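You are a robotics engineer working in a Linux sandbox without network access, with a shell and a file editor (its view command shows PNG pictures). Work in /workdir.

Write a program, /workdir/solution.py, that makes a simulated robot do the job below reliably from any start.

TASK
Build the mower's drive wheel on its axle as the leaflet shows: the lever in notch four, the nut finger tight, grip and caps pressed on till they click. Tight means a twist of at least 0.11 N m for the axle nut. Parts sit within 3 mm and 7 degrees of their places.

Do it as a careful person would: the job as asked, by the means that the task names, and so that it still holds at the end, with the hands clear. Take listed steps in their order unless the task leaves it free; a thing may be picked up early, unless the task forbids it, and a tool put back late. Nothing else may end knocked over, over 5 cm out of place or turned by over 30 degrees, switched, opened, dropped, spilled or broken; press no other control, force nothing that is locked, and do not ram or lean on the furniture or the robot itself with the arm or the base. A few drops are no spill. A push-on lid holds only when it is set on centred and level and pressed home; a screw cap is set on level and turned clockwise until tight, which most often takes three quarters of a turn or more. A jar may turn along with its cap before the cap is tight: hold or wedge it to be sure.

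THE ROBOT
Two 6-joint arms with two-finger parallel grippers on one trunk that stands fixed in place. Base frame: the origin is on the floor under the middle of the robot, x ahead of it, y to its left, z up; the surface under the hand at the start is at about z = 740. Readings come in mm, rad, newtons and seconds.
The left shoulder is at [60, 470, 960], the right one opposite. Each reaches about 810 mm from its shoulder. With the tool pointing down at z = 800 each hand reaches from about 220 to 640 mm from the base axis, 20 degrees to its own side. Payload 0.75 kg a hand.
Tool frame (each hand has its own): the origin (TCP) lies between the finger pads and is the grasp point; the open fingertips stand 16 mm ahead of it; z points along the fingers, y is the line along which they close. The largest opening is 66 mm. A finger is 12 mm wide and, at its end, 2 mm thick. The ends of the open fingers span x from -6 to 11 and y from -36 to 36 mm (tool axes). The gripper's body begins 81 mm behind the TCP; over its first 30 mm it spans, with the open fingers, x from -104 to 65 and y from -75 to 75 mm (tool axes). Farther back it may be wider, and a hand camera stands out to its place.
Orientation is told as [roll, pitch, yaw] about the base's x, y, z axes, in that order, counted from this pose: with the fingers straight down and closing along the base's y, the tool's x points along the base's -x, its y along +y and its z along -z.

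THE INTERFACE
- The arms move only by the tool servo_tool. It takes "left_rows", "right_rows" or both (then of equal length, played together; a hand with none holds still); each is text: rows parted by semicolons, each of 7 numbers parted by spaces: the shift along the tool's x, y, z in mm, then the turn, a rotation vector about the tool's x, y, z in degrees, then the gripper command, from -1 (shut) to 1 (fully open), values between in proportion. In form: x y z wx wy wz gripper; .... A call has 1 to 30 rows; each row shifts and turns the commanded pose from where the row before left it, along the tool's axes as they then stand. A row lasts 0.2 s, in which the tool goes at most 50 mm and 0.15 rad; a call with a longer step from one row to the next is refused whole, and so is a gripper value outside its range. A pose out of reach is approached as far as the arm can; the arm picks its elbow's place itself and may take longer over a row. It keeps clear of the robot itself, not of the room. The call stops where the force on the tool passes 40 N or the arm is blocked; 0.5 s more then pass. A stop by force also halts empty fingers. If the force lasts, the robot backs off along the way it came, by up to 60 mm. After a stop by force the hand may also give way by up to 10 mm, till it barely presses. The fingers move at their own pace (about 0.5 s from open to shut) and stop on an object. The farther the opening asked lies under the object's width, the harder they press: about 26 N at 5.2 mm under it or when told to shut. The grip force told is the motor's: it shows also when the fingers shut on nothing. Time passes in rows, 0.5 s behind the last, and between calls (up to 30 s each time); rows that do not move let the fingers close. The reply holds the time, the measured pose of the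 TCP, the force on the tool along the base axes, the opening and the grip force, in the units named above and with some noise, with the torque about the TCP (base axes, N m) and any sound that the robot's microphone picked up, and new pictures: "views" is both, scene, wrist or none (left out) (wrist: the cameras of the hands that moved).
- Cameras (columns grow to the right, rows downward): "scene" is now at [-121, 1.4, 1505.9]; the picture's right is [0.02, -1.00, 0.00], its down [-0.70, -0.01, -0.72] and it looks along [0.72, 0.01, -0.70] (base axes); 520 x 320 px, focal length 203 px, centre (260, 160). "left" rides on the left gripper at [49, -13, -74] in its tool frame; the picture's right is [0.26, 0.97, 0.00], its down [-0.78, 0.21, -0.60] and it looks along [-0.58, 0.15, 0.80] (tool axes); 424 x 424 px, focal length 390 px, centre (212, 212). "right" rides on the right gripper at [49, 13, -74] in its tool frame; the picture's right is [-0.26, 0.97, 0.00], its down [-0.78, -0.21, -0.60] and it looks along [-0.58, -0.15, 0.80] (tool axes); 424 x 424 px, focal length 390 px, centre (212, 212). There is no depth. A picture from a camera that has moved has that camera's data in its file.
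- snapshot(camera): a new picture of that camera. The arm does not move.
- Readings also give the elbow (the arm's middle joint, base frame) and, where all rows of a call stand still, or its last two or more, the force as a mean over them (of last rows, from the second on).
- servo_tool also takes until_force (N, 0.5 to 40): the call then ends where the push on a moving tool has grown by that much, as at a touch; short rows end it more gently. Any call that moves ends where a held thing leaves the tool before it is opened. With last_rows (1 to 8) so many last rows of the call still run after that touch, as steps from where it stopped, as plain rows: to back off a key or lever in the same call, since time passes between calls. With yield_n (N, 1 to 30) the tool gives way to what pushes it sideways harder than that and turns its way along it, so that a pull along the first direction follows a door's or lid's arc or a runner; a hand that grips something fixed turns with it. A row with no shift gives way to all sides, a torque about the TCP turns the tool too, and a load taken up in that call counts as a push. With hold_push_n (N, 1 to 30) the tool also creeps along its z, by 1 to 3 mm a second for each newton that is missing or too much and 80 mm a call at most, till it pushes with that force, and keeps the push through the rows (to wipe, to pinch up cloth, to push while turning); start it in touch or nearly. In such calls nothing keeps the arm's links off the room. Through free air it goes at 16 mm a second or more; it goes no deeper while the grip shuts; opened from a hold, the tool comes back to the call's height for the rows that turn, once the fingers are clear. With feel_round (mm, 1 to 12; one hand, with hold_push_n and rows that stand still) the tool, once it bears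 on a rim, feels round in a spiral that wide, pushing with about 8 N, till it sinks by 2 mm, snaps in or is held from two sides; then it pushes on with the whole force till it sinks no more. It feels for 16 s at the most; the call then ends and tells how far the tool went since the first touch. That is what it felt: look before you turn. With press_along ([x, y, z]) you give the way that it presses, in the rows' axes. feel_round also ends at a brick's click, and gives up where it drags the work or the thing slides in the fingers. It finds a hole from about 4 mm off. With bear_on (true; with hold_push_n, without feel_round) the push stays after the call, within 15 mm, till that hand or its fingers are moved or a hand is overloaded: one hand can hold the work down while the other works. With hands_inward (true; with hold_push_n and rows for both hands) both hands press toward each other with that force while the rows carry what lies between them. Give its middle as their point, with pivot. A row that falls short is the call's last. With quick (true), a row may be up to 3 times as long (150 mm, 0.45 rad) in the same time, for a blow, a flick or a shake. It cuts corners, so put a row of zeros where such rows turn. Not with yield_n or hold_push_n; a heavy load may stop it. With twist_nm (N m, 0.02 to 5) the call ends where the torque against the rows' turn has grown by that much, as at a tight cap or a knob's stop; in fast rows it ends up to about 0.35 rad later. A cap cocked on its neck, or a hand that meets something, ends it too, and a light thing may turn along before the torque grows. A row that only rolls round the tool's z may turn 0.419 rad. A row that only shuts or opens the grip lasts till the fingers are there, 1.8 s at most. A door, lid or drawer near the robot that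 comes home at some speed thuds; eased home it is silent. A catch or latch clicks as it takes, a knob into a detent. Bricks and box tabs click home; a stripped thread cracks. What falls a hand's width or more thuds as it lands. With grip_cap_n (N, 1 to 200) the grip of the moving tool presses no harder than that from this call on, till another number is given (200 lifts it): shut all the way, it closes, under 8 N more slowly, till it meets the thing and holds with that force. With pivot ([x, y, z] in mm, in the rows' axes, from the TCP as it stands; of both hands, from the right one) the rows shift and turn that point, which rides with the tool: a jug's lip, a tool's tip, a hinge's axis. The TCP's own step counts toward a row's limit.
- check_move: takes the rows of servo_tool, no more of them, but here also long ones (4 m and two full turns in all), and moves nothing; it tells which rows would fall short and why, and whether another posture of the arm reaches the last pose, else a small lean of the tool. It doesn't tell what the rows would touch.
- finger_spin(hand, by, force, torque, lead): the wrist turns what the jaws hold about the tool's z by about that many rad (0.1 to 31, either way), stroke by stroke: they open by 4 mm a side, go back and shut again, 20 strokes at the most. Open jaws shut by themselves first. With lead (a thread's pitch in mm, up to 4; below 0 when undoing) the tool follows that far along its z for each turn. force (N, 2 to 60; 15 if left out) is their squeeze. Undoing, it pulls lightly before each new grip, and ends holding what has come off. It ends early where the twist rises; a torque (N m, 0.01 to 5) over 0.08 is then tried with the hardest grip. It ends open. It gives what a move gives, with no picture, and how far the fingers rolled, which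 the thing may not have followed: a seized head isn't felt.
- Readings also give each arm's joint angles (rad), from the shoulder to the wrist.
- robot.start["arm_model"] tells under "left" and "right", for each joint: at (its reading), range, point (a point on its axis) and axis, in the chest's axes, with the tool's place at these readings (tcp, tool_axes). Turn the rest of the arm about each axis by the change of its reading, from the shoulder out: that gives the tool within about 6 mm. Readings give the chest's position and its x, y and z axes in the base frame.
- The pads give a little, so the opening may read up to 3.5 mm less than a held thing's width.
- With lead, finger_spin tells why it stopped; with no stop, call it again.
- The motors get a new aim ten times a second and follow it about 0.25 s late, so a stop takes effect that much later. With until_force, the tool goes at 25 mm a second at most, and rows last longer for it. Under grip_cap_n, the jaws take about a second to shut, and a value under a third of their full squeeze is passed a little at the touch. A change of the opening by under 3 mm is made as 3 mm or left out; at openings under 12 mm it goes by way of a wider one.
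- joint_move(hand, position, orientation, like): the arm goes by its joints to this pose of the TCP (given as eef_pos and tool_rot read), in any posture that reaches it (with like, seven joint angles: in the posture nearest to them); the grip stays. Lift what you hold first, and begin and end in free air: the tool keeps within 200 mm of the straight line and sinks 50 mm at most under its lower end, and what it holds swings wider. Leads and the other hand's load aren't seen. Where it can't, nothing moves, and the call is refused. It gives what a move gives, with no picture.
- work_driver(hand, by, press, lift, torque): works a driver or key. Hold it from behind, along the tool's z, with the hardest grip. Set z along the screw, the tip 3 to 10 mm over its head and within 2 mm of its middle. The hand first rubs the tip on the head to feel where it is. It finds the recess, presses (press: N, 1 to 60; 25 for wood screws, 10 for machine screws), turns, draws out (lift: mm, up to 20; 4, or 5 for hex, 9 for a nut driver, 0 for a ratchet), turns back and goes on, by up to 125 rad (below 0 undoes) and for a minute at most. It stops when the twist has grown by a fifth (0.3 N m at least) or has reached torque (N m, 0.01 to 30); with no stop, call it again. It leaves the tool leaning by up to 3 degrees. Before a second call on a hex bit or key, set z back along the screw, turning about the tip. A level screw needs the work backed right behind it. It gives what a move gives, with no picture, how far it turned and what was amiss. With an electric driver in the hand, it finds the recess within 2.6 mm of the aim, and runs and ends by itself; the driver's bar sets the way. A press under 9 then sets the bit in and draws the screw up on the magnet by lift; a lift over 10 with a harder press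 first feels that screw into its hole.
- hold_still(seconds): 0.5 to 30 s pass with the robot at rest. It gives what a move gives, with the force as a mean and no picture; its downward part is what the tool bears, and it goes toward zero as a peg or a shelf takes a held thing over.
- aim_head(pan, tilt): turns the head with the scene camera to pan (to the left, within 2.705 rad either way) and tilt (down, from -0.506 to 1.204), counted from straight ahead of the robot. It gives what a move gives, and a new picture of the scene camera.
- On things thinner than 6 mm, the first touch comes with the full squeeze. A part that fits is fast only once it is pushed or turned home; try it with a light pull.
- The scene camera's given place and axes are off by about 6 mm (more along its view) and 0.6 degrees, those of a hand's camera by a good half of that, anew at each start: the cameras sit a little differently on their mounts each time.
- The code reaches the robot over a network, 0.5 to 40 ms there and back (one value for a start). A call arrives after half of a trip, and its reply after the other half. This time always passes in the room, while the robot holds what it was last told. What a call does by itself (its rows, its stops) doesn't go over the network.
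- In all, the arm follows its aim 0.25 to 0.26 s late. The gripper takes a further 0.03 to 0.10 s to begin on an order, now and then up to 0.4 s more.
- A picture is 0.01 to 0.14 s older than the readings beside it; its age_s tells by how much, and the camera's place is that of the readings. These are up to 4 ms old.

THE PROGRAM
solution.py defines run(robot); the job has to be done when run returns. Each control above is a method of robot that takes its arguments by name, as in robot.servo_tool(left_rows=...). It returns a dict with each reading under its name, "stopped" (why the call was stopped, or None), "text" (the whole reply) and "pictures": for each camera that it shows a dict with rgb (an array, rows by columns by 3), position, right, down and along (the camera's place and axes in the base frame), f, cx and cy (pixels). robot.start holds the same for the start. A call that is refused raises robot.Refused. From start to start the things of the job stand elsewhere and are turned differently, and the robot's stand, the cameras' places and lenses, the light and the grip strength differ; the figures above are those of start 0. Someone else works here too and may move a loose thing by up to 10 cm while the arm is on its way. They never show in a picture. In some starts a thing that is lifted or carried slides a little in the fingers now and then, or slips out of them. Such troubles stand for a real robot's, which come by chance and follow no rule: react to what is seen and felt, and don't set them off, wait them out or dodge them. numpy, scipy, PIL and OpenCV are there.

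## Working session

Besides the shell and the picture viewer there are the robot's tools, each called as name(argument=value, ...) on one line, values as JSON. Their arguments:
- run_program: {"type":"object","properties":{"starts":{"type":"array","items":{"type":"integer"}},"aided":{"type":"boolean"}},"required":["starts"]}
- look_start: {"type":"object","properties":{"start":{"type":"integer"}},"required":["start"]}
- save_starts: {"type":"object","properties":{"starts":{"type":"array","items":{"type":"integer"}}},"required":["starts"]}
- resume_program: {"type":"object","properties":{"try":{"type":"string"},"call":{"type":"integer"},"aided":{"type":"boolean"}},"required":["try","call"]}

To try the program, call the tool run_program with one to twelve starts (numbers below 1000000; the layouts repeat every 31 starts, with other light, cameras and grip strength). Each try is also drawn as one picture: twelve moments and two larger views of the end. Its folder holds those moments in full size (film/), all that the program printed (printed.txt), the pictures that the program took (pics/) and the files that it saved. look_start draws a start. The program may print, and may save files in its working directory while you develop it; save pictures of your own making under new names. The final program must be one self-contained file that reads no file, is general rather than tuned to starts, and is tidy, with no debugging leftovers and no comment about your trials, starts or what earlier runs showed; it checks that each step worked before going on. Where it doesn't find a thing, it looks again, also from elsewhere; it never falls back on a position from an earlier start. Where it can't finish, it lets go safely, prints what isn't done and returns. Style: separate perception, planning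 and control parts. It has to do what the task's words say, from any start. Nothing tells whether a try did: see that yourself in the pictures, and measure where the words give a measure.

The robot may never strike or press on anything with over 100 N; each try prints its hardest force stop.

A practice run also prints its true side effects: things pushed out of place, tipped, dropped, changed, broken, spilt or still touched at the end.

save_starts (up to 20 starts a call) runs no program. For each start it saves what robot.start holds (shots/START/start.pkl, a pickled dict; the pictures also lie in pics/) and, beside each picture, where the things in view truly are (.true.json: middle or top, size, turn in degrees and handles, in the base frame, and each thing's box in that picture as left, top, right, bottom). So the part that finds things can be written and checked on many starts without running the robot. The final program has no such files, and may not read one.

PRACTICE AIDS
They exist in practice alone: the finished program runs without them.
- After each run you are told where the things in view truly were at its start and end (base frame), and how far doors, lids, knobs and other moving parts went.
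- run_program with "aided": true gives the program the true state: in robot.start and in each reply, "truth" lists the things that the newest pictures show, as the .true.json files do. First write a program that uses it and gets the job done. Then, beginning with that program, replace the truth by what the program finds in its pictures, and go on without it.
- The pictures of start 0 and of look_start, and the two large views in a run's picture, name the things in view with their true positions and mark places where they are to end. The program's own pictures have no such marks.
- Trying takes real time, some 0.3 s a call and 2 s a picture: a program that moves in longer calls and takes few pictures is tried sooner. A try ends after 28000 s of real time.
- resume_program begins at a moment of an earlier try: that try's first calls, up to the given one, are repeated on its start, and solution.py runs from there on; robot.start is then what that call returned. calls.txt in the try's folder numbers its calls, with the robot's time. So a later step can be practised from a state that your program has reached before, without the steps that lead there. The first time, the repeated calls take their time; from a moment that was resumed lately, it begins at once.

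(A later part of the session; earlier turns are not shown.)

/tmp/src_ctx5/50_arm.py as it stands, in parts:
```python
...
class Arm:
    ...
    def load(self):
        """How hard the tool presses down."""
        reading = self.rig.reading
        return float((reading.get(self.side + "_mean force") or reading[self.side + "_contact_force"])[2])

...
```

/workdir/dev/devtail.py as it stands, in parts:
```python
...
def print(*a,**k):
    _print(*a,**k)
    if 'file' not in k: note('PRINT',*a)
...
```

```bash
cd /workdir && cat src/45_grasp.py src/60_scout.py
```

```text
def lookouts(gauge, obstacles):
    """Postures from which to search the table, with their cameras' poses."""
    bearing, out, turn, lean = grid(np.radians(np.arange(-80, 81, 10)), np.arange(200, 561, 60),
                                    np.radians([-60, -30, 0, 30, 60]), np.radians([-30, -15, 0]))
    places = gauge.linkage.shoulder * (1, 1, 0) + np.c_[out * np.cos(bearing), out * np.sin(bearing), 0 * out + TABLE + 215]
    poses = pose(places, tool_axes(bearing + turn, lean))
    q = gauge.linkage.joints(poses)
    good = in_reach(q) & (abs(places[:, 1]) < 620)
    good[good] = clearance(poses[good], *hand_points(OPENING), obstacles) > 20
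    return q[good], poses[good] @ gauge.mount


class SearchPlan:
    """Chooses one view after another, each the one that shows most of what is still unseen.

    When all has been seen, a new round begins from other postures.
    """

    def __init__(self, gauges, cells, worth, obstacles):
        self.cells, self.worth, self.round = cells, worth, 0
        self.unseen = np.ones(len(cells), bool)
        self.options = [(side, q, camera) for side, gauge in zip(HANDS, gauges)
                        for q, camera in zip(*lookouts(gauge, obstacles))]
        self.sides = np.array([side for side, _, _ in self.options])
        self.postures = np.array([q for _, q, _ in self.options])
        sights = {side: gauge.open_hand() for side, gauge in zip(HANDS, gauges)}
        self.shows = np.array([in_good_sight(camera, sights[side], cells) for side, _, camera in self.options])

    def left(self):  #D
        return self.round, int(self.unseen.sum())  #D

    def gain(self, view):
        return (in_good_sight(view.camera, view, self.cells) & self.unseen) @ self.worth

    def tick_off(self, view):
        self.unseen &= ~in_good_sight(view.camera, view, self.cells)

    def next_view(self, side, joints):
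        gains = self.shows @ (self.worth * self.unseen)
        if gains.max() < 2.5 * self.worth.min():
            self.round += 1
            self.unseen[:] = True
            gains = self.shows @ self.worth
        if self.round > 1:
            return None
        way = np.where(self.sides == side, abs((self.postures - joints) * JOINT_ARMS).max(1), 1500 if side else 0)
        best = int(np.argmax(gains / (1 + way / 1200 + 0.1 * strain(self.postures))))
        self.shows[(self.sides == self.sides[best]) & (abs(self.postures - self.postures[best]).max(1) < 0.3)] = False
        return self.options[best][:2]


# ====================================================================== planning: grasps and moves

GRASP_TURNS, GRASP_LEANS = np.radians(np.arange(0, 360, 15)), np.radians(np.arange(-180, 180, 7.5))
FINGER_GAP = 6.0
SET_DOWN_COST = 4.0


def fingertip(lean):
    """The point of the fingers' ends that is laid on a part's axis, and how far above their lowest corner it is."""
    sine = np.sin(lean)
    aside, back = 3.0 * np.clip(sine / 0.45, -1, 1), 4.0 * np.clip((abs(sine) - 0.7) / 0.3, 0, 1)
    return np.stack([3.15 + aside, 0 * sine, 16.3 - back], -1), (5.05 - abs(aside)) * abs(sine)


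def grasp(kind, turn, lean):
    """The tool's pose in the frame of the part that it holds."""
    tip, above = fingertip(lean)
    height = kind.height / 2 + (kind.low + above - kind.height / 2) * np.clip(2 * np.cos(lean), -1, 1)
    return pose(np.stack([kind.at + 0 * height, 0 * height, height], -1), tool_axes(turn, lean)) @ pose(-tip)


def pose_costs(linkage, tools, opening, obstacles, lift, lenient=False):
    """What it costs to stand at each tool pose and to rise from it by `lift`; infinite where that can't be done.

    Plans keep some reserve, which is given up (`lenient`) once the part is in the fingers.
    """
    costs = np.full(tools.shape[:-2], np.inf)
    low, high = linkage.joints(tools), linkage.joints(shifted(tools, lift * UP))
    reserve = 0.0 if lenient else 1.0
    good = in_reach(low, reserve) & in_reach(high, reserve) & (abs(low - high).max(-1) < 1.1 - 0.2 * reserve)
    good &= (abs(tools[..., 2, 1]) < 0.25 - 0.13 * reserve) & (tools[..., 2, 2] < -0.36 - 0.14 * reserve)
    if good.any():
        points, room = hand_points(opening)
        tight = clearance(tools[good], points, room, obstacles)
        wide = clearance(tools[good], points[room > 3], room[room > 3], obstacles)
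        cramped = sum(cost * (clearance(tools[good], *finger_points(opening, spare), obstacles) < 0)
                      for spare, cost in ((2, 4), (4, 1.5), (7, 0.4)))
        lean, slant = np.arccos(-tools[good][:, 2, 2]), np.arccos(-tools[good][:, 2, :3] @ unit((-46, 0, 88)))
        costs[good] = np.where(tight > 2.5 * reserve - 2.5, np.maximum(strain(low[good]), strain(high[good])) * 0.5 + 2 * lean ** 2
                               + 0.4 * slant ** 2 + np.maximum(0, 1 - wide / 10) + cramped + np.maximum(0, -tight), np.inf)
    return costs


@dataclass(eq=False)
class Station:
    """A pose of a part, with each arm's cost for each grasp of it there."""
    hold: Kind
    pose: np.ndarray
    costs: np.ndarray
    rest: Rest = None


def station(linkages, hold, T, obstacles, lift, rest=None, sweep=0):
    """With `sweep`, the part is to be turned there by so many steps either way."""
    turn, lean = np.meshgrid(GRASP_TURNS, GRASP_LEANS, indexing="ij")
    tools = shifted(T @ grasp(hold, turn, lean), max(0, 0.3 - hold.low) * UP * (T[2, 3] < TABLE + 1))
    costs = np.array([pose_costs(linkage, tools, hold.width + 2 * FINGER_GAP, obstacles, lift) for linkage in linkages])
    if sweep:
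        costs = np.max([np.roll(costs, shift, axis=1) for shift in range(-sweep, sweep + 1)], axis=0)
    elif hold.sides:
        costs[:, abs(wrap(GRASP_TURNS, TURN / hold.sides)) > 0.01] = np.inf
    return Station(hold, T, costs, rest)


def link(source, target):
    """The cost of the best single carry between two stations, with its arm and grasp."""
    total = source.costs + (target.costs if source.hold.keyed else target.costs.min(1, keepdims=True))
    best = np.unravel_index(np.argmin(total), total.shape)
    return total[best], best


@dataclass
class Move:
    """One carry of a part: to its seat, or, with a `rest`, to a place on the table from which it is taken anew."""
    cost: float
    side: str
    hold: Kind
    frame: np.ndarray         # the part as it is to be built in, in the frame in which it was seen
    grasp: np.ndarray
    target: np.ndarray
    rest: Rest = None


def free_places(bench, rest, obstacles, count):
    """Poses for a part on free table, spread over the stretch where the arms work."""
    middle = rest.bulk[len(rest.bulk) // 2].at
    outline = footprint(rest.bulk, 14, 12.0)
    known = cKDTree(bench.cells[bench.is_table, :2])
    cells = bench.cells[bench.is_table & (abs(bench.cells[:, 1]) < 480) & (bench.cells[:, 0] < 660)]
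    turns = np.arange(8) * TURN / 8 if rest.period == TURN else np.zeros(1)
    poses = (pose(cells[:, None], turn_z(turns)) @ pose((*-middle, 0))).reshape(-1, 4, 4)
    placed, middles = carry(poses, outline), np.repeat(cells, len(turns), axis=0)
    room = np.min([bulk.gaps(placed).min(-1) for bulk in obstacles], axis=0)
    on_table = (known.query(placed[..., :2])[0] < bench.CELL).all(-1)
    worth, chosen = np.where(on_table & (room > 0), np.minimum(room, 50), -np.inf), []
    for side in np.resize((0, 0, -1, 0, 0, 1) if count > 12 else (0, -1, 1), count):
        best = np.argmax(worth - 0.2 * np.linalg.norm(middles - (380, 260 * side, TABLE), axis=1))
        away = np.linalg.norm(middles - middles[best], axis=1)
        chosen += list(poses[(away < 1) & np.isfinite(worth)])
        worth[away < 55] = -np.inf
    return chosen


def sources_of(linkages, part, hold, obstacles):
    """The stations at which a part can be taken as it lies; a grasp that has failed on it costs more."""
    frames = [np.eye(4)] + [pose(hold.height * UP, turn_x(math.pi))] * (hold.reversible and part.lying)
    sources = [station(linkages, hold, part.pose @ frame, obstacles, 40) for frame in frames]
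    for source in sources:
        axes = source.pose[:3, :3] @ tool_axes(*np.meshgrid(GRASP_TURNS, GRASP_LEANS, indexing="ij"))
        for side, failed in part.failed_grasps:
            source.costs[HANDS.index(side)] += 3 * ((axes * failed).sum((-1, -2)) > 2.75)
    return sources


def next_move(linkages, bench, part, step, keep_off=()):
    """The first carry of the cheapest way to bring a part to its seat; None if there is none.

    With `keep_off`, the way leads by a place on the table that is clear of those bulks.
    """
    kind, obstacles = part.kind, bench.obstacles()
    others = bench.obstacles(part) + (part.bulk if part.rest.stays else []) + list(keep_off)
    seat = shifted(bench.fixture.pose @ bench.seat(step), step.short * UP)
    goal = station(linkages, kind, seat, others + [bulk.placed(seat) for bulk in kind.bulk], step.depth - step.short + 16,
                   sweep=2 * (kind is NUT))
    holds = [kind] + [LEVER_BY_POST] * (kind is LEVER)
    sources = [source for hold in holds for source in sources_of(linkages, part, hold, obstacles)]
    ways = [(*link(source, goal), source, goal) for source in sources if source.hold is kind and not keep_off]
    if all(way[0] > SET_DOWN_COST + 2 for way in ways):
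        stops = [{hold: station(linkages, hold, T @ rest.frame, others + [bulk.placed(T) for bulk in rest.bulk], 40, rest)
                  for hold in holds}
                 for rest in [upright(kind)] + [on_side(kind)] * part.lying
                 for T in free_places(bench, rest, others, 9 if rest.period == TURN else 24)]
        onward = [link(stop[kind], goal)[0] for stop in stops]
        ready = [(stops[i], onward[i]) for i in np.argsort(onward)[:10]]
        for stop, cost in zip(stops, onward):
            cost = min(cost, *(link(stop[hold], then[hold])[0] + SET_DOWN_COST + last
                               for then, last in ready for hold in holds))
            for source in sources:
                first, how = link(source, stop[source.hold])
                ways.append((first + SET_DOWN_COST + cost, how, source, stop[source.hold]))
    ways = [way for way in ways if np.isfinite(way[0])]
    if not ways:
        return None
    cost, (arm, turn, lean), source, target = min(ways, key=lambda way: way[0])
    return Move(cost, HANDS[arm], source.hold, inverse(part.pose) @ source.pose,
                grasp(source.hold, GRASP_TURNS[turn], GRASP_LEANS[lean]), target.pose, target.rest)


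def in_the_way(linkages, bench, part, coming):
    """Whether some bulks that are to come would cover a part, or make it hard to take."""
    outline = carry(part.mark.pose, footprint(part.rest.bulk, 0, 8.0))
    gap = min(bulk.gaps(outline).min() for bulk in coming)
    if not 4 < gap < 90:
        return gap <= 4
    now, then = (station(linkages, part.kind, part.pose, bench.obstacles() + more, 40).costs.min() for more in ([], coming))
    return then > now + 2


def best_turn(linkage, kind, target, held, obstacles, lift):
    """The target pose of a held part, turned about its own axis to suit the arm; None if no turn does."""
    turns = np.zeros(1) if kind.keyed else np.radians(np.arange(0, 360, 5))
    targets = target @ pose(R=turn_z(turns))
    own = [bulk.placed(target) for bulk in kind.bulk] if target[2, 2] > 0.9 else []
    costs = pose_costs(linkage, shifted(targets @ inverse(held), 2 * UP), kind.width + FINGER_GAP, obstacles + own, lift,
                       lenient=True)
    return targets[np.argmin(costs)] if np.isfinite(costs.min()) else None


def spare_place(linkage, bench, rest, held):
    """A free place on the table where an arm can put what it holds; None if there is none."""
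    obstacles = bench.obstacles()
    places = (best_turn(linkage, rest.kind, T @ rest.frame, held, obstacles, 25)
              for T in free_places(bench, rest, obstacles, 24))
    return next((place for place in places if place is not None), None)


def second_grasp(linkages, bench, kind, T, tried):
    """The arm's side and the tool's pose to take a part anew on its shaft, across the directions that were tried."""
    obstacles = bench.obstacles() + [bulk.placed(T) for bulk in kind.bulk]
    costs = station(linkages, kind, T, obstacles, 30).costs
    for closing in tried:
        costs = costs + 2.5 * ((T[:3, :3] @ turn_z(GRASP_TURNS))[..., 1] @ closing)[:, None] ** 2
    arm, turn, lean = np.unravel_index(np.argmin(costs), costs.shape)
    if np.isinf(costs[arm, turn, lean]):
        return None
    return HANDS[arm], T @ grasp(kind, GRASP_TURNS[turn], GRASP_LEANS[lean])


def tamping_pose(linkage, tool, top, opening, obstacles):
    """The tool, as upright as the arm allows, with its fingertips on a point; and that point in the tool's frame."""
    leans = -math.asin(tool[2, 0]) * np.linspace(0, 1, 7)
    tips = np.c_[3.15 + 4.2 * np.clip(np.sin(leans) / 0.15, -1, 1), 0 * leans, 16.3 + 0 * leans]
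    tools = pose(top, tool_axes(math.atan2(-tool[0, 1], tool[1, 1]), leans)) @ pose(-tips)
    costs = pose_costs(linkage, shifted(tools, 3 * UP), opening, obstacles, 30, lenient=True) + 8 * abs(leans)
    best = np.argmin(costs) if np.isfinite(costs.min()) else -1
    return tools[best], tips[best]


def widest_sweep(linkage, tools, opening, obstacles):
    """Of some poses in a row, the first and the last of the run round the middle one that the arm can pass."""
    costs = pose_costs(linkage, tools, opening, obstacles, 12, lenient=True)
    good = costs < costs.min() + 3
    first = last = len(tools) // 2
    while first > 0 and good[first - 1]:
        first -= 1
    while last < len(tools) - 1 and good[last + 1]:
        last += 1
    return first, last


def held_points(kind, held):
    """Points on a held part in the tool's frame."""
    under = footprint(kind.bulk, 0, 10.0)
    return carry(held, np.vstack([under, under[::3] + min(kind.height, kind.bulk[0].top) * UP]))


# ====================================================================== control: looking round

class Scout:
    """Moves the cameras to find the fixture and the parts, and keeps the arms off each other."""

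    def __init__(self, rig):
        self.rig, self.bench, self.busy = rig, None, None
        self.surveyed = False

    def obstacles(self, without=None):
        """Till the table has been searched, any spot of it may hold something as high as the axle."""
        unknown = [] if self.surveyed else [Block(oblong(0, 900, -900, 900), TABLE + AXLE_TOP)]
        return unknown + (self.bench.obstacles(without) if self.bench else [])

    def travel(self, arm, goal, load=np.zeros((0, 3)), picture=False):
        points, room = hand_points(max(arm.opening, arm.width))
        way = route(arm.linkage, arm.joints, goal, np.vstack([points, load]), np.r_[room, np.full(len(load), 3.0)],
                    self.obstacles(), step=30 if len(load) else 40)
        if not arm.follow(way, picture=picture):
            raise Trouble(f"the {arm.side} arm was stopped on its way: {arm.stop}")

    def park(self, arm):
        self.travel(arm, arm.linkage.joints(pose(arm.linkage.shoulder + (200, 0, 10), tool_axes(0))))
        self.busy = None

    def use(self, side):
        """The arm of that side, with the other one out of its way."""
        if self.busy not in (None, side):
            self.park(self.rig.arms[self.busy])
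        self.busy = side
        return self.rig.arms.get(side)

    def look_from(self, side, q):
        arm = self.use(side)
        if arm.opening < OPENING and clearance(arm.tool[None], *hand_points(OPENING), self.obstacles())[0] < 3:
            self.travel(arm, q)
        arm.opening = OPENING
        self.travel(arm, q, picture=True)
        return arm.view()

    def look_at(self, target, slant=0.7, other_than=()):
        """A close view of a point, about `slant` off plumb, from none of the places given."""
        options = []
        for side, arm in self.rig.arms.items():
            q, slants, distances = viewpoints(arm.gauge, target, (150, 185, 220), self.obstacles())
            costs = (3 * abs(slants - slant) + distances / 150 + 0.5 * strain(q) + (side != self.busy)
                     + abs((q - arm.joints) * JOINT_ARMS).max(1) / 400 * (side == self.busy))
            for eye in other_than:
                costs += 3 * (np.linalg.norm((arm.linkage.tool(q) @ arm.gauge.mount)[:, :3, 3] - eye, axis=1) < 110)
            options += [(costs.min(), side, q[np.argmin(costs)])] if len(q) else []
        if not options:
            raise Trouble("no camera can be brought to look at the work")
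        return self.look_from(*min(options, key=lambda option: option[0])[1:])

    def inspect(self, step):
        """Where a part has come to sit, in the fixture's frame; None if it doesn't show on its shaft."""
        bench, eyes, best = self.bench, [], (DOUBTFUL, None)
        seat = bench.seat(step)
        spot = (95, 0, LEVER_THICKNESS) if step.kind is LEVER else (0, 0, step.kind.height)
        for _ in range(3):
            view = self.look_at(carry(bench.fixture.pose @ seat, spot), other_than=eyes)
            eyes.append(view.eye)
            fixture = bench.sight_fixture(view, [(step.kind.shape, bench.fixture.pose @ seat)])
            fit = fit_built(view, step.kind, fixture @ seat, step.depth + 2, bench.bodies())
            note("  built", step.kind.name, round(fit.support, 2), fit.count, offset(fit.pose, fixture @ seat) * (1, 1, 1, 57, 57, 57))  #D
            show(view, [(step.kind.shape, fit.pose), (FIXTURE, fixture)])  #D
            truth(self.rig, step.kind.name)  #D
            keep('built', view, step, fixture @ seat, bench, self.rig)  #D
            if fit.support > best[0]:
                best = fit.support, inverse(fixture) @ fit.pose
            if best[0] > SURE:
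                break
        return best[1]

    def find_fixture(self):
        for arm in self.rig.arms.values():
            arm.sync()
            self.park(arm)
        for pan, tilt in ((0, 0.85), (0.3, 0.7), (-0.3, 0.7), (0, 1.05)):
            found = spot_fixture(View(self.rig.call("aim_head", pan=pan, tilt=tilt)["pictures"]["scene"]))
            if found is not None:
                self.bench = Bench([arm.gauge for arm in self.rig.arms.values()], found)
                return
        raise Trouble("the fixture with the axle is nowhere to be seen")

    def calibrate(self, side):
        """Learns an arm's errors from pictures of the fixture, taken in postures that differ widely."""
        gauge, bench, views = self.rig.arms[side].gauge, self.bench, []
        q, slant, distance = viewpoints(gauge, carry(bench.fixture.pose, (15, 0, 30)), (240, 280, 320), self.obstacles())
        first = q[np.argmin(slant + 0.2 * strain(q) + 0.3 * abs(q[:, 5]) - distance / 100)]
        for count in (8, 5):
            for posture in spread_out(q[slant < max(0.95, slant.min() + 0.3)], first, count):
                view = self.look_from(side, posture)
                fit = fit_fixture(view, bench.fixture.pose, 90 if not views else 45 if len(views) < 4 else 16)
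                note("  fixture", side, round(fit.support, 2), offset(fit.pose, bench.fixture.pose)[:3])  #D
                if fit.support > 0.55:
                    bench.survey.add(view, bench.fixture, fit, 200)
                    bench.survey.solve()
                    views.append(view)
            if len(views) >= 7:
                return views
            first = q[np.argmin(slant + 0.5 * abs(abs(q[:, 5]) - 0.8))]
        raise Trouble(f"the {side} hand's camera does not make out the fixture")

    def hunt(self, views=(), near=None):
        """Searches the table for the parts that are not located; `near` is where to begin."""
        bench = self.bench
        wanted = bench.missing()
        rests = [rest for rest in LAID_OUT if rest.kind in wanted] if near is None else ways_to_lie(wanted)
        taken = bench.obstacles()
        worth = np.ones(len(bench.cells)) if near is None else 1 / (1 + (np.linalg.norm(bench.cells - near, axis=1) / 70) ** 4)
        plan = SearchPlan([arm.gauge for arm in self.rig.arms.values()], bench.cells, worth, self.obstacles())
        finds, views, chosen = [], list(views), []
        for _ in range(45):
            if views:
                view = views.pop()
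                view.place()
                if plan.gain(view) < 0.02 * worth.sum():
                    continue
            else:
                choice = plan.next_view(self.busy, self.rig.arms[self.busy or "left"].joints)
                if choice is None:
                    break
                view = self.look_from(*choice)
            plan.tick_off(view)
            bench.note_table(view)
            finds += search(view, rests)
            chosen = best_finds(finds, wanted, taken)
            note("  hunt", len(chosen), "of", len(wanted), "left", plan.left())  #D
            if len(chosen) == len(wanted) and min(find.score for find in chosen) > (SURE if plan.round == 0 else DOUBTFUL):
                break
        for find in chosen:
            part = bench.admit(find, finds)
            note("  found", part.kind.name, round(find.score, 2), part.middle, round(math.degrees(heading(part.mark.pose))))  #D
        bench.survey.solve(3)
        self.surveyed = True
```

```bash
cd /workdir && cat src/35_bench.py src/20_fit.py
```

```text
# ====================================================================== perception: what is where

class Part:
    """A loose part."""

    def __init__(self, rest, T):
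        self.kind, self.rest = rest.kind, rest
        self.mark = Mark(pose((*T[:2, 3], TABLE), turn_z(heading(T))))
        self.failed_grasps = []

    @property
    def pose(self):
        return self.mark.pose @ self.rest.frame

    @property
    def lying(self):
        return bool(self.rest.frame[2, 2] < 0.5)

    @property
    def middle(self):
        return carry(self.mark.pose, (0, 0, self.rest.level))

    @property
    def bulk(self):
        return [bulk.placed(self.mark.pose) for bulk in self.rest.bulk]


class Bench:
    """The fixture with what is built on it, the loose parts, and the stretch of table known to be there."""

    CELL = 20.0

    def __init__(self, gauges, fixture):
        self.survey = Survey(gauges)
        self.fixture = Mark(fixture, weights(15, 15, 0.1, 0.0005, 0.0005, 0.1))
        self.parts, self.stands, self.built = [], [], {}
        x, y = grid(np.arange(-210, 291, self.CELL), np.arange(-520, 521, self.CELL))
        cells = fixture[:3, 3] + np.c_[x, y, 0 * x]
        self.cells = cells[np.min([bulk.gaps(cells) for bulk in self.obstacles()], axis=0) > 0]
        self.is_table = np.zeros(len(self.cells), bool)

    def obstacles(self, without=None):
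        frame = self.fixture.pose
        bulks = OWN_STAND + [bulk.placed(frame) for bulk in FIXTURE_BULK + SURROUNDINGS]
        bulks += [bulk.placed(frame @ T) for step, T in self.built.items() for bulk in step.kind.bulk]
        return bulks + [bulk for part in self.parts + self.stands if part is not without for bulk in part.bulk]

    def assembly(self):
        """The built parts as bodies that may hide something."""
        return [(step.kind.shape, self.fixture.pose @ T) for step, T in self.built.items()]

    def bodies(self, without=None):
        return [(FIXTURE, self.fixture.pose), *self.assembly(),
                *((part.rest.shape, part.mark.pose) for part in self.parts if part is not without
                  and part.kind.height > 30)]

    def missing(self):
        kinds = [step.kind for step in STEPS if step not in self.built]
        for part in self.parts:
            if part.kind in kinds:
                kinds.remove(part.kind)
        return kinds

    def seat(self, step):
        """A step's seat in the fixture's frame; the grip goes where the lever has truly come to lie."""
        if step.kind is GRIP:
            return pose((*carry(self.built[STEPS[0]], (LEVER_POST, 0, 0))[:2], step.seat[2, 3]))
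        return step.seat

    def sight_fixture(self, view, in_hand):
        """The fixture's pose as this picture has it; once the wheel hides it, the wheel tells."""
        wheel = [Placed(WHEEL.shape, T) for step, T in self.built.items() if step.kind is WHEEL]
        others = [body for body in self.assembly() if body[0] is not WHEEL.shape]
        fit = fit_edges(view, Shape(*FIXTURE.solids, *wheel), self.fixture.pose,
                        weights(0.5, 0.5, 0.3, 0.002, 0.002, 0.003), bodies=others + in_hand, reaches=(5, 3, 2, 1.5))
        note("  fixture", round(fit.support, 2), fit.count, offset(fit.pose, self.fixture.pose) * (1, 1, 1, 57, 57, 57))  #D
        return fit.pose if fit.support > 0.5 and fit.count > 60 else self.fixture.pose

    def note_table(self, view):
        self.is_table |= shows_table(view, self.cells)[0] & in_good_sight(view.camera, view, self.cells)

    def note(self, part, find):
        self.survey.add(find.view, part.mark, find.fit, min(80, 2 * part.kind.radius))

    def admit(self, find, others=()):
        part = Part(find.rest, find.fit.pose)
        self.parts.append(part)
        for other in {find, *others}:
            gap = offset(other.fit.pose, find.fit.pose)
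            if other.rest is find.rest and norm(gap[:3]) < 5 and (abs(gap[5]) < 0.1 or not find.rest.period):
                self.note(part, other)
        self.is_table |= np.min([bulk.gaps(self.cells) for bulk in part.bulk], axis=0) < self.CELL
        return part

    def remove(self, part, taken=False):
        self.parts.remove(part)
        if part.rest.stays and taken:
            self.stands.append(part)

    def confirm(self, part, view, reach=8):
        """Whether the picture shows the part where it was; if so, the picture refines its place."""
        find = examine(view, part.rest, part.mark.pose, reach, self.bodies(part), least_share=0.2)
        note('  confirm', round(find.fit.support, 2), round(find.score, 2), offset(find.fit.pose, part.mark.pose)[:3])  #D
        show(view, [(part.rest.shape, find.fit.pose)])  #D
        if find.score < np.interp(norm(offset(find.fit.pose, part.mark.pose)[:3]), (2, 4), (FAINT, DOUBTFUL + 0.05)):
            return False
        self.note(part, find)
        self.survey.solve()
        return True


def in_good_sight(camera, view, cells):
    """Which cells of the table a camera at this pose shows well, if its fingers stand as in `view`."""
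    local = carry(inverse(camera), cells)
    depth, away = np.maximum(local[:, 2], 1), np.linalg.norm(local, axis=1)
    open_by = sample(view.openness, local[:, :2] / depth[:, None] * view.focal + view.centre)
    return (open_by > 18 * view.focal / depth) & (away < 430) & (camera[2, 3] - TABLE > 0.64 * away)


def fit_held(view, kind, expected, bodies=()):
    """The pose of a part in the fingers; it may have slid, or tipped about the line on which they close."""
    frame = block_diag(*[view.tool[:3, :3]] * 2)
    prior = frame @ weights(1.2, 0.6, 1.2, 0.015, 0.03, 0.015) @ frame.T
    pivot = view.tool @ pose((3, 0, 14))
    own_turn = np.r_[0, 0, 0, expected[:3, 2]]
    if kind.period and kind is not NUT:
        prior -= 0.98 * np.outer(prior @ own_turn, prior @ own_turn) / (own_turn @ prior @ own_turn)
    best = fit_edges(view, kind.shape, expected, prior, bodies=bodies, reaches=(8, 5, 3, 2, 1.5))
    if best.support < SURE:
        for tip in np.radians([0, -8, 8, -18, 18, -30, 30]):
            start = seek(view, kind.shape, pivot @ pose(R=turn_y(tip)) @ inverse(pivot) @ expected, 30, bodies)
            fit = fit_edges(view, kind.shape, start, prior / 9, bodies=bodies)
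            if fit.support > best.support + 0.04:
                best = fit
    return best


def fit_built(view, kind, seat, highest, bodies):
    """The pose of a part that is on its shaft, anywhere from its seat up to `highest` above it."""
    prior = weights(0.4, 0.4, 3, 0.06, 0.06, 0.1)
    turns = np.arange(4) * kind.period / 4 if kind.period and not kind.keyed else [0.0]
    best = Fit(seat)
    for rise in np.arange(0, highest + 1, 2.0):
        for turn in turns:
            fit = fit_edges(view, kind.shape, shifted(seat, rise * UP) @ pose(R=turn_z(turn)), prior, bodies=bodies,
                            reaches=(4, 2.5, 1.5))
            if fit.support > best.support + 0.02:
                best = fit
        if best.support > SURE + 0.08:
            break
    return best

# ====================================================================== perception: pictures and edge fits

def sample(image, pixels):
    """The image at any array of pixel places, interpolated."""
    flat = (pixels.reshape(-1, 2) - 0.5).astype(np.float32)
    rows = 1 + len(flat) // 1024
    grid = np.resize(flat, (rows, 1024, 2))
    values = cv2.remap(image, grid, None, cv2.INTER_LINEAR, borderMode=cv2.BORDER_REPLICATE)
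    return values.reshape(rows * 1024, -1)[:len(flat)].reshape(pixels.shape[:-1] + image.shape[2:])


def edge_maps(tone):
    """How well each pixel passes for an edge, for eight directions of its normal."""
    gx, gy = (cv2.Sobel(tone, cv2.CV_32F, dx, 1 - dx, scale=0.19) for dx in (1, 0))
    xx, xy, yy = (cv2.transform(product, np.ones((1, 3))) for product in (gx * gx, gx * gy, gy * gy))
    maps = []
    for angle in np.arange(8) * math.pi / 8:
        c, s = math.cos(angle), math.sin(angle)
        across = c * c * xx + 2 * c * s * xy + s * s * yy
        maps.append(cv2.GaussianBlur(across / (4 * (xx + yy) - 3 * across + 0.5 ** 2), (0, 0), 1.0))
    return np.array(maps)


def direction_bins(normals):
    return np.round(np.arctan2(normals[:, 1], normals[:, 0]) * 8 / math.pi).astype(int) % 8


class View:
    """A picture with the pose of its camera, and the bodies (shape, pose) known to stand in the way."""

    def __init__(self, picture, camera=None, screens=()):
        self.rgb = np.asarray(picture["rgb"])
        self.focal = float(picture["f"])
        self.centre = np.array([picture["cx"], picture["cy"]], float)
        self.size = np.array(self.rgb.shape[1::-1])
        self.camera = camera_pose(picture) if camera is None else camera
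        self.screens = list(screens)
        self.tone = cv2.GaussianBlur(np.sqrt(self.rgb.astype(np.float32) + 6), (0, 0), 0.6)

    @cached_property
    def edge_maps(self):
        return edge_maps(self.tone)

    @property
    def eye(self):
        return self.camera[:3, 3]

    def project(self, points):
        local = carry(inverse(self.camera), points)
        return local[..., :2] / np.maximum(local[..., 2:], 1.0) * self.focal + self.centre

    def rays(self, pixels):
        flat = (np.asarray(pixels, float) - self.centre) / self.focal
        return unit(np.concatenate([flat, np.ones_like(flat[..., :1])], -1) @ self.camera[:3, :3].T)

    def on_level(self, pixels, height):
        rays = self.rays(pixels)
        return self.eye + rays * (height - self.eye[2]) / np.minimum(rays[..., 2:], -1e-3)

    def framed(self, pixels, margin=3):
        return ((pixels > margin) & (pixels < self.size - margin)).all(-1)

    def unhidden(self, points, bodies):
        shown = np.ones(len(points), bool)
        way = self.eye - points
        reach, ray = np.linalg.norm(way, axis=1), unit(way)
        for shape, T in bodies:
            if shown.any():
                shown[shown] = shape.hit(T, points[shown], ray[shown]) > reach[shown] - 15
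        return shown

    def sees(self, points, bodies=()):
        """Which points are in the picture and hidden by no known body."""
        shown = self.framed(self.project(points))
        shown[shown] = self.unhidden(points[shown], [*bodies, *self.screens])
        return shown

    def normals(self, points, tangents):
        along = unit(self.project(points + 0.05 * tangents) - self.project(points))
        return np.stack([-along[..., 1], along[..., 0]], -1)

    def contrast(self, pixels, normals, steps):
        """The colour step across each edge sample, at each of `steps` pixels along its normal."""
        line = np.r_[steps[0] - 1, steps[0] - 0.5, steps, steps[-1] + 0.5, steps[-1] + 1]
        places = pixels[:, None] + line[:, None] * normals[:, None]
        aside = np.c_[normals[:, 1], -normals[:, 0]][:, None]
        tone = sum(sample(self.tone, places + k * aside) for k in (-1.2, 0, 1.2)) / 3
        return np.linalg.norm(tone[:, 3:-1] - tone[:, 1:-3], axis=-1)


def camera_pose(picture):
    axes = np.array([picture["right"], picture["down"], picture["along"]], float).T
    left, _, right = np.linalg.svd(axes)
    return pose(picture["position"], left @ right)


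@dataclass
class Fit:
    """A pose found in a picture.

    `support` is the share of `count` edge samples that the picture bears out. `unbiased` is the pose by the
    picture alone, and `weight` tells how firmly the picture holds it.
    """
    pose: np.ndarray
    support: float = 0.0
    count: int = 0
    weight: np.ndarray = field(default_factory=lambda: np.zeros((6, 6)))
    unbiased: np.ndarray = None


def visible_edges(view, shape, T, bodies=(), pitch=3.0):
    spacing = pitch * norm(view.eye - T[:3, 3]) / view.focal
    points, tangents = shape.edges(T, view.eye, spacing)
    shown = view.sees(carry(T, points), [(shape, T), *bodies])
    return points[shown], tangents[shown]


def share_in_sight(view, shape, T, bodies=()):
    """The share of a shape's near side that is in the picture and behind nothing else."""
    points = carry(T, shape.edges(T, view.eye, 4.0)[0])
    points = points[view.unhidden(points, [(shape, T)])]
    return float(view.sees(points, bodies).mean()) if len(points) else 0.0


def match_edges(view, points, tangents, reach):
    """For each edge sample: its pixel, its normal, how far off the picture's edge lies, and that edge's worth."""
    pixels, normals = view.project(points), view.normals(points, tangents)
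    steps = np.arange(-math.ceil(reach) - 1, math.ceil(reach) + 1.1, 0.5)
    contrast = view.contrast(pixels, normals, steps)
    left, middle, right = contrast[:, :-2], contrast[:, 1:-1], contrast[:, 2:]
    worth = middle ** 2 / (middle ** 2 + 0.45 ** 2) * ((middle >= left) & (middle > right))
    best = np.argmax(worth * middle ** 0.3 * np.exp(-0.5 * (steps[1:-1] / (0.6 * reach)) ** 2), axis=1)
    row = np.arange(len(points))
    left, middle, right = left[row, best], middle[row, best], right[row, best]
    gap = steps[1:-1][best] + 0.25 * np.clip((right - left) / np.maximum(2 * middle - left - right, 1e-6), -1, 1)
    return pixels, normals, gap, worth[row, best]


def pixel_rates(view, points, normals, origin):
    """How fast each sample moves along its normal as the shape shifts, and turns about its origin."""
    local = carry(inverse(view.camera), points)
    slope = np.c_[normals, -(normals * local[:, :2]).sum(1) / local[:, 2]] * view.focal / local[:, 2:]
    slope = slope @ view.camera[:3, :3].T
    return np.c_[slope, np.cross(points - origin, slope)]


def weights(*spread):
    return np.diag(1 / np.array(spread, float) ** 2)


def fit_edges(view, shape, start, prior, expected=None, bodies=(), reaches=(5, 3, 2, 1.5)):
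    """Moves a shape from `start` onto the picture's edges; `prior` weighs its offset from `expected`."""
    T, expected = start, start if expected is None else expected
    for reach in reaches:
        own, own_tangents = visible_edges(view, shape, T, bodies)
        if len(own) < 12:
            return Fit(start)
        for _ in range(3):
            points = carry(T, own)
            _, normals, gap, worth = match_edges(view, points, own_tangents @ T[:3, :3].T, reach)
            rates = pixel_rates(view, points, normals, T[:3, 3])
            step = np.zeros(6)
            for _ in range(3):
                trust = worth / (1 + ((gap - rates @ step) / (0.35 * reach)) ** 2) / (0.9 * reach) ** 2
                weight = rates.T @ (rates * trust[:, None])
                step = np.linalg.solve(weight + prior, rates.T @ (trust * gap) - prior @ offset(T, expected))
            T = nudged(T, step)
    support = float(np.mean(worth * np.exp(-0.5 * ((gap - rates @ step) / 0.8) ** 2)))
    return Fit(T, support, len(own), weight,
               nudged(T, np.linalg.solve(weight + 0.02 * prior, prior @ offset(T, expected))))


def seek(view, shape, T, radius, bodies=(), stride=2):
    """The shape slid across the picture, by up to `radius` pixels, to where its edges match best."""
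    own, tangents = visible_edges(view, shape, T, bodies, pitch=4.0)
    if len(own) < 12:
        return T
    thin = slice(None, None, 1 + len(own) // 400)
    points, tangents = carry(T, own[thin]), tangents[thin] @ T[:3, :3].T
    pixels, normals = view.project(points).astype(int), view.normals(points, tangents)
    way = direction_bins(normals)
    span = int(radius // stride) * stride
    maps = np.pad(view.edge_maps, ((0, 0), (span, span), (span, span)), constant_values=0.15)
    score = sum(maps[w, v:v + 2 * span + 1:stride, u:u + 2 * span + 1:stride] for w, (u, v) in zip(way, pixels))
    shifts = np.arange(-span, span + 1, stride)
    score = score * (1 - 0.12 * (shifts[:, None] ** 2 + shifts ** 2) / radius ** 2)
    row, column = np.unravel_index(np.argmax(score), score.shape)
    middle = pixels.mean(0)
    R = swing(view.rays(middle), view.rays(middle + (shifts[column], shifts[row])))
    return shifted(T, (R - np.eye(3)) @ (points.mean(0) - view.eye))
```

```bash
cd /workdir && cat nt nut; for s in 3 20; do echo "== $s"; tail -32 runs/022_start$s/notes.txt | cut -c1-220; done
```

```text
#!/bin/bash
grep -v "line up\|  hunt\|fixture [lr]\|  found\|confirm\|  fixture\|^  File\|^    \^\|~~" /workdir/runs/$1/notes.txt | sed 's/  */ /g; s/\([0-9]\.[0-9]\)[0-9][0-9][0-9]*/\1/g' | cut -c1-150
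#!/bin/bash
# compact nut trace
awk '/CHECKPOINT axle nut/{p=1} /CHECKPOINT hub/{p=0} p' /workdir/runs/$1/notes.txt | grep -v "line up\|fixture\|confirm\|lower\|sync\|hunt" | sed 's/  */ /g; s/\([0-9]\.[0-9]\)[0-9][0-9][0-9]*/\1/g; s/; the commanded.*//' | awk '/ true /{printf "  => %s %s %s",$3,$5,$7;next} {printf "\n%s",$0}' | cut -c1-170
== 3
 455 drive wheel right cost 2.2 lean 38.0 via None
 459   confirm 0.73 0.73 [-1.4 -1.   0.9]
 461     line up [1.9 1.7] 0.0
 462     line up [1.3 1.1] 0.0
 463     line up [0.9 0.8] 0.0
 464     line up [0. 0.] 0.0
 465     lower [-0.1 -0.2 -0.4] 0.5
 466   shut drive wheel 37.4 off [ 0.5 -0.1 -0.2  0.3 -0.  -0.1]
 468   held 0.63 432 37.4 [1.6 0.2 0.5 0.1 3.1 0.1]
 469 STOP  the arm was blocked
 470     sync  [-0.3 -0.8 -0.6]
 470 PRINT the right arm was stopped on its way: stopped in row 7 (right hand): the arm was blocked; the commanded pose is now the measured one
 473 STOP  the arm was blocked
 474     sync  [-0.5 -0.4 -0.6]
 474 01, in build
    found = self.recover(step, trouble)
  File "solution.py", line 2367, in recover
    self.hand.back_off()
    ~~~~~~~~~~~~~~~~~~^^
  File "solution.py", line 2112, in back_off
    self.rise_over(AXLE_TOP + 10)
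    ~~~~~~~~~~~~~~^^^^^^^^^^^^^^^
  File "solution.py", line 2084, in rise_over
    self.rise(max(5, TABLE + height - carry(self.arm.tool, points)[:, 2].min()))
    ~~~~~~~~~^^^^^^^^^^^^^^^^^^^^^^^^^^^^^^^^^^^^^^^^^^^^^^^^^^^^^^^^^^^^^^^^^^^
  File "solution.py", line 2079, in rise
    self.must(self.arm.slide(shifted(self.arm.tool, by * UP), 8))
    ~~~~~~~~~^^^^^^^^^^^^^^^^^^^^^^^^^^^^^^^^^^^^^^^^^^^^^^^^^^^^
  File "solution.py", line 1989, in must
    raise Trouble(f"the {self.arm.side} arm was stopped: {self.arm.stop}")
<run_path>.Trouble: the right arm was stopped: stopped in row 12 (right hand): the arm was blocked; the commanded pose is now the measured one

== 20
 411   confirm 0.78 0.78 [ 0.1 -1.2 -1. ]
 413     line up [-4.2  3.3] 0.0
 414     line up [-0.9  1.9] 0.0
 415     line up [1.2 0.5] 0.0
 416     line up [ 1.4 -0.1] 0.0
 417     line up [0.8 0.2] 0.0
 418     lower [-0.3 -0.3 -0.7] 0.3
 419   shut drive wheel 37.4 off [ 2.9 -0.3 -0.7 -0.1  0.9  0.8]
 421   held 0.66 441 37.4 [ 0.1  0.4  1.4 -0.6  2.2 -0.4]
 422 STOP  the arm was blocked
 423     sync  [-0.5 -0.6 -2.8]
 423 PRINT the right arm was stopped on its way: stopped in row 7 (right hand): the arm was blocked; the commanded pose is now the measured one
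 426 STOP  the arm was blocked
 427     sync  [-0.2 -0.4 -3.1]
 427 01, in build
    found = self.recover(step, trouble)
  File "solution.py", line 2367, in recover
    self.hand.back_off()
    ~~~~~~~~~~~~~~~~~~^^
  File "solution.py", line 2112, in back_off
    self.rise_over(AXLE_TOP + 10)
    ~~~~~~~~~~~~~~^^^^^^^^^^^^^^^
  File "solution.py", line 2084, in rise_over
    self.rise(max(5, TABLE + height - carry(self.arm.tool, points)[:, 2].min()))
    ~~~~~~~~~^^^^^^^^^^^^^^^^^^^^^^^^^^^^^^^^^^^^^^^^^^^^^^^^^^^^^^^^^^^^^^^^^^^
  File "solution.py", line 2079, in rise
    self.must(self.arm.slide(shifted(self.arm.tool, by * UP), 8))
    ~~~~~~~~~^^^^^^^^^^^^^^^^^^^^^^^^^^^^^^^^^^^^^^^^^^^^^^^^^^^^
  File "solution.py", line 1989, in must
    raise Trouble(f"the {self.arm.side} arm was stopped: {self.arm.stop}")
<run_path>.Trouble: the right arm was stopped: stopped in row 10 (right hand): the arm was blocked; the commanded pose is now the measured one
```

```bash
cd /workdir && cat dev/lg.py; python3 - <<'E'
import pickle,numpy as np
np.set_printoptions(precision=3,suppress=True,linewidth=200)
for s,rng in ((3,range(464,475)),(20,range(418,428))):
    L=pickle.load(open(f'runs/022_start{s}/log.pkl','rb'))
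    print('==',s)
    for i in rng:
        if i>=len(L): break
        n,kw,r=L[i]
        if 'right_eef_pos' not in r: continue
        print(i,n,len(kw.get('right_rows','').split(';')),r['clock'],r['right_eef_pos'],r['right_tool_rot'],r['right_contact_force'],r['right_wrist_torque'],r['right_joint angles'],r['right_elbow'])
    print(L[rng[5]][2]['text'][:1500])
print(L[0][2]['arm_model']['right'])
E
```

```text
import pickle,sys,numpy as np
np.set_printoptions(precision=1,suppress=True,linewidth=220)
L=pickle.load(open('/workdir/runs/%s/log.pkl'%sys.argv[1],'rb'));a,b=int(sys.argv[2]),int(sys.argv[3]);off=int(sys.argv[4]) if len(sys.argv)>4 else 0
for i in range(a,b+1):
    if i-off>=len(L): break
    n,kw,r=L[i-off];s='left' if ('left_rows' in kw or kw.get('hand')=='left') else 'right';rows=kw.get(s+'_rows','').split(';')
    print(i,s[0],len(rows),'g',rows[-1].split()[-1] if rows[-1] else n,'t',r['clock'],np.array(r[s+'_eef_pos']),'F',np.array(r[s+'_contact_force']),'T',r[s+'_wrist_torque'],'w',r[s+'_gripper_width'],r[s+'_grasp_force'],r[s+'_joint angles'])
== 3
464 servo_tool 3 857.8 [537.5, 28.2, 802.6] [-0.033, 0.635, -2.683] [-4.5, -5.6, 0.0] [0.11, -0.1, 0.04] [0.866, 1.065, 0.0, 0.81, -0.332, 0.686, -2.55] [248.9, -247.9, 1053.1]
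465 servo_tool 9 860.2 [535.3, 25.3, 787.4] [-0.019, 0.618, -2.677] [-1.8, -1.9, 0.5] [0.01, -0.03, 0.07] [0.867, 1.087, 0.0, 0.812, -0.339, 0.686, -2.543] [249.9, -246.0, 1046.9]
466 servo_tool 2 861.3 [535.0, 25.6, 787.3] [-0.021, 0.618, -2.679] [-0.3, -0.2, 3.9] [0.05, 0.25, 0.21] [0.867, 1.087, 0.0, 0.812, -0.337, 0.684, -2.543] [249.9, -246.0, 1046.9]
467 servo_tool 6 863.0 [533.2, 23.4, 787.3] [-0.019, 0.604, -2.684] [6.1, 7.5, -3.5] [0.09, 0.06, -0.1] [0.867, 1.082, 0.0, 0.819, -0.332, 0.698, -2.541] [248.9, -247.0, 1048.1]
468 servo_tool 8 865.2 [527.7, 17.9, 789.2] [-0.002, 0.557, -2.677] [2.5, 1.7, -7.9] [0.07, -0.05, 0.02] [0.867, 1.072, 0.0, 0.813, -0.304, 0.759, -2.573] [249.1, -246.9, 1050.7]
469 servo_tool 30 867.5 [519.8, 10.6, 802.7] [0.033, 0.47, -2.656] [1.0, 1.5, -2.9] [-0.07, 0.13, 0.0] [0.867, 1.066, 0.0, 0.749, -0.255, 0.915, -2.637] [247.9, -248.1, 1053.0]
470 joint_move 1 868.3 [519.4, 9.8, 802.1] [0.035, 0.464, -2.656] [-3.2, -4.3, -3.8] [0.09, -0.04, 0.07] [0.867, 1.066, 0.0, 0.749, -0.255, 0.92, -2.637] [247.9, -248.1, 1053.0]
471 servo_tool 3 869.4 [518.5, 10.2, 800.7] [0.031, 0.464, -2.658] [3.4, 3.3, -4.4] [-0.09, 0.03, 0.0] [0.867, 1.066, 0.0, 0.754, -0.251, 0.913, -2.639] [247.9, -248.1, 1053.0]
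472 servo_tool 3 870.5 [518.3, 10.1, 800.4] [0.031, 0.464, -2.658] [3.8, 4.0, -3.2] [-0.08, 0.08, -0.07] [0.867, 1.066, 0.0, 0.754, -0.251, 0.913, -2.639] [247.9, -248.1, 1053.0]
473 servo_tool 16 873.4 [508.0, 2.5, 812.2] [0.061, 0.377, -2.635] [1.8, 1.6, -2.2] [-0.11, 0.09, -0.03] [0.869, 1.063, 0.0, 0.695, -0.216, 1.059, -2.693] [247.9, -248.0, 1054.1]
474 joint_move 1 874.1 [507.5, 2.1, 811.6] [0.063, 0.372, -2.635] [-0.8, -0.9, -2.9] [0.02, 0.02, -0.02] [0.869, 1.063, 0.0, 0.695, -0.216, 1.063, -2.693] [247.9, -248.0, 1054.1]
clock: 867.5
left_eef_pos: [252.8, 461.6, 975.1]
left_tool_rot: [-0.074, 0.026, 0.087]
left_contact_force: [-0.7, 0.2, -0.4]
left_wrist_torque: [0.0, 0.03, 0.02]
left_gripper_width: 65.9
left_grasp_force: 0.0
left_joint angles: [-0.033, -0.504, 0.0, 2.335, 0.077, 1.333, 0.033]
left_elbow: [-33.1, 466.9, 1250.8]
right_eef_pos: [519.8, 10.6, 802.7]
right_tool_rot: [0.033, 0.47, -2.656]
right_contact_force: [1.0, 1.5, -2.9]
right_wrist_torque: [-0.07, 0.13, 0.0]
right_gripper_width: 37.4
right_grasp_force: 28.0
right_joint angles: [0.867, 1.066, 0.0, 0.749, -0.255, 0.915, -2.637]
right_elbow: [247.9, -248.1, 1053.0]
right joints allow a turn about the tool's z of: [5.585, -0.349]
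chest position: [0.2, 0.1, 959.8]
chest axes: [[1.0, 0.0, -0.0001], [0.0, 1.0, 0.0], [0.0001, 0.0, 1.0]]
head pan, tilt: [-0.002, 0.852]
stops so far: 1
stopped in row 7 (right hand): the arm was blocked; the commanded pose is now the measured one
== 20
418 servo_tool 7 852.8 [520.9, 42.7, 786.3] [0.075, 0.613, -2.506] [-1.3, -1.0, 0.3] [0.05, 0.01, 0.03] [0.904, 1.112, 0.0, 0.766, -0.349, 0.714, -2.651] [242.9, -237.9, 1038.9]
419 servo_tool 2 853.9 [520.4, 42.0, 784.9] [0.073, 0.606, -2.508] [-3.4, -4.7, 3.4] [0.37, 0.11, 0.26] [0.902, 1.115, 0.0, 0.759, -0.342, 0.723, -2.655] [242.9, -237.9, 1038.9]
420 servo_tool 6 855.6 [518.2, 42.0, 785.4] [0.071, 0.594, -2.508] [0.4, 0.2, -5.7] [0.07, 0.02, -0.01] [0.904, 1.114, 0.0, 0.757, -0.332, 0.738, -2.663] [242.9, -237.9, 1038.9]
421 servo_tool 8 857.8 [516.4, 41.7, 795.5] [0.079, 0.569, -2.499] [6.7, 8.5, -7.4] [-0.09, 0.12, 0.0] [0.906, 1.107, 0.0, 0.728, -0.307, 0.796, -2.698] [242.0, -238.1, 1040.7]
422 servo_tool 30 860.1 [512.8, 35.8, 814.1] [0.104, 0.497, -2.487] [1.4, 1.3, -1.9] [-0.05, 0.07, -0.07] [0.906, 1.108, 0.0, 0.635, -0.272, 0.955, -2.756] [242.1, -237.8, 1040.1]
423 joint_move 1 860.9 [512.3, 35.2, 811.3] [0.104, 0.497, -2.487] [4.0, 5.5, -4.0] [-0.12, 0.05, -0.04] [0.906, 1.108, 0.0, 0.644, -0.274, 0.944, -2.754] [242.1, -237.8, 1040.1]
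424 servo_tool 3 862.0 [512.8, 34.8, 810.1] [0.103, 0.499, -2.487] [3.6, 5.8, -4.4] [-0.13, 0.04, -0.05] [0.904, 1.108, 0.0, 0.649, -0.272, 0.937, -2.754] [242.9, -237.9, 1041.1]
425 servo_tool 3 863.2 [512.3, 34.1, 807.1] [0.103, 0.498, -2.485] [2.1, 3.5, -4.2] [-0.11, 0.08, -0.03] [0.904, 1.108, 0.0, 0.661, -0.272, 0.929, -2.754] [242.9, -237.9, 1041.1]
426 servo_tool 15 865.5 [507.0, 25.1, 809.6] [0.113, 0.429, -2.482] [1.8, 1.7, -2.6] [-0.14, 0.02, -0.04] [0.899, 1.108, 0.0, 0.634, -0.246, 1.021, -2.789] [244.0, -239.0, 1041.0]
427 joint_move 1 866.3 [506.8, 24.7, 806.5] [0.112, 0.429, -2.482] [3.6, 4.7, -4.5] [-0.06, 0.07, -0.04] [0.897, 1.108, 0.0, 0.644, -0.246, 1.009, -2.789] [244.0, -239.0, 1041.0]
clock: 860.9
left_eef_pos: [255.3, 468.6, 972.4]
left_tool_rot: [-0.026, 0.012, -0.004]
left_contact_force: [-0.8, 0.5, 0.0]
left_wrist_torque: [0.0, 0.09, 0.05]
left_gripper_width: 65.6
left_grasp_force: 0.0
left_joint angles: [-0.019, -0.497, 0.0, 2.339, 0.026, 1.314, -0.03]
left_elbow: [-31.0, 468.1, 1252.0]
right_eef_pos: [512.3, 35.2, 811.3]
right_tool_rot: [0.104, 0.497, -2.487]
right_contact_force: [4.0, 5.5, -4.0]
right_wrist_torque: [-0.12, 0.05, -0.04]
right_gripper_width: 37.4
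right_grasp_force: 31.6
right_joint angles: [0.906, 1.108, 0.0, 0.644, -0.274, 0.944, -2.754]
right_elbow: [242.1, -237.8, 1040.1]
chest position: [0.0, -0.0, 960.0]
chest axes: [[1.0, 0.0, -0.0001], [0.0, 1.0, 0.0], [0.0001, 0.0, 1.0]]
head pan, tilt: [0.002, 0.85]
stops so far: 1
{'at': [0.64996, -0.12881, 0.0, 1.67761, 0.00017, 1.59994, 0.64734], 'range': [[-3.05433, 3.05433], [-1.81514, 1.22173], [0.0, 0.0], [0.03491, 3.10669], [-3.05433, 3.05433], [-1.8326, 2.19911], [-3.05433, 3.05433]], 'point': [[60.0, -470.0, -48.1], [60.0, -470.0, 0.0], [60.0, -470.0, 0.0], [76.3, -457.6, 305.2], [235.5, -336.6, 309.5], [315.1, -276.1, 311.7], [314.5, -276.5, 207.0]], 'axis': [[0.0, 0.0, 1.0], [-0.6052, 0.7961, 0.0], [0.0, 0.0, 0.0], [-0.6052, 0.7961, 0.0], [0.7959, 0.605, 0.0219], [-0.6052, 0.7961, 0.0002], [-0.0059, -0.0042, -1.0]], 'slides': [False, False, False, False, False, False, False], 'tcp': [314.0, -276.9, 112.0], 'tool_axes': [[-1.0, -0.0018, 0.0051], [-0.0019, 1.0, -0.0042], [-0.0051, -0.0042, -1.0]]}
```

```bash
cd /workdir && for s in 0 1 5 7 10 17 3 20; do echo "== $s"; grep -h "^ *[0-9]* drive wheel\|shut drive" runs/022_start$s/notes.txt | cut -c1-160; done
```

```text
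== 0
 450 drive wheel left cost 0.3 lean 15.0 via None
 457   shut drive wheel 37.2 off [ 1.2  0.1  0.7 -0.1 -0.5 -0.3]
== 1
 421 drive wheel left cost 0.4 lean 15.0 via None
 429   shut drive wheel 37.5 off [ 0.1 -0.1  0.7  0.2 -0.9  0.1]
== 5
 499 drive wheel left cost 1.4 lean 30.0 via None
 507   shut drive wheel 37.6 off [-1.8 -0.9 -1.2  1.2 -0.6  0.7]
== 7
 512 drive wheel left cost 1.3 lean 22.0 via None
 520   shut drive wheel 37.2 off [-1.3 -0.4  0.9  0.6 -0.2  0. ]
== 10
 418 drive wheel left cost 4.0 lean 45.0 via None
 425   shut drive wheel 37.0 off [ 1.1  0.4  1.4  0.1 -0.3 -1. ]
 466   shut drive wheel 38.2 off [ 0.1 -0.1 -0.4  0.1 -0.2 -0.2]
== 17
 592 drive wheel left cost 1.4 lean 30.0 via None
 602   shut drive wheel 37.1 off [-0.1 -0.4 -0.4  0.4 -0.3  0.7]
== 3
 434 drive wheel left cost 7.1 lean 22.0 via [542.  44. 740.]
 443   shut drive wheel 37.1 off [ 0.1 -0.4 -3.5  0.6  0.3  0.3]
 455 drive wheel right cost 2.2 lean 38.0 via None
 466   shut drive wheel 37.4 off [ 0.5 -0.1 -0.2  0.3 -0.  -0.1]
== 20
 386 drive wheel left cost 6.9 lean 22.0 via [530.  56. 740.]
 397   shut drive wheel 37.6 off [-2.8  0.1 -0.6 -0.1 -1.  -0.1]
 408 drive wheel right cost 2.2 lean 38.0 via None
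 419   shut drive wheel 37.4 off [ 2.9 -0.3 -0.7 -0.1  0.9  0.8]
```

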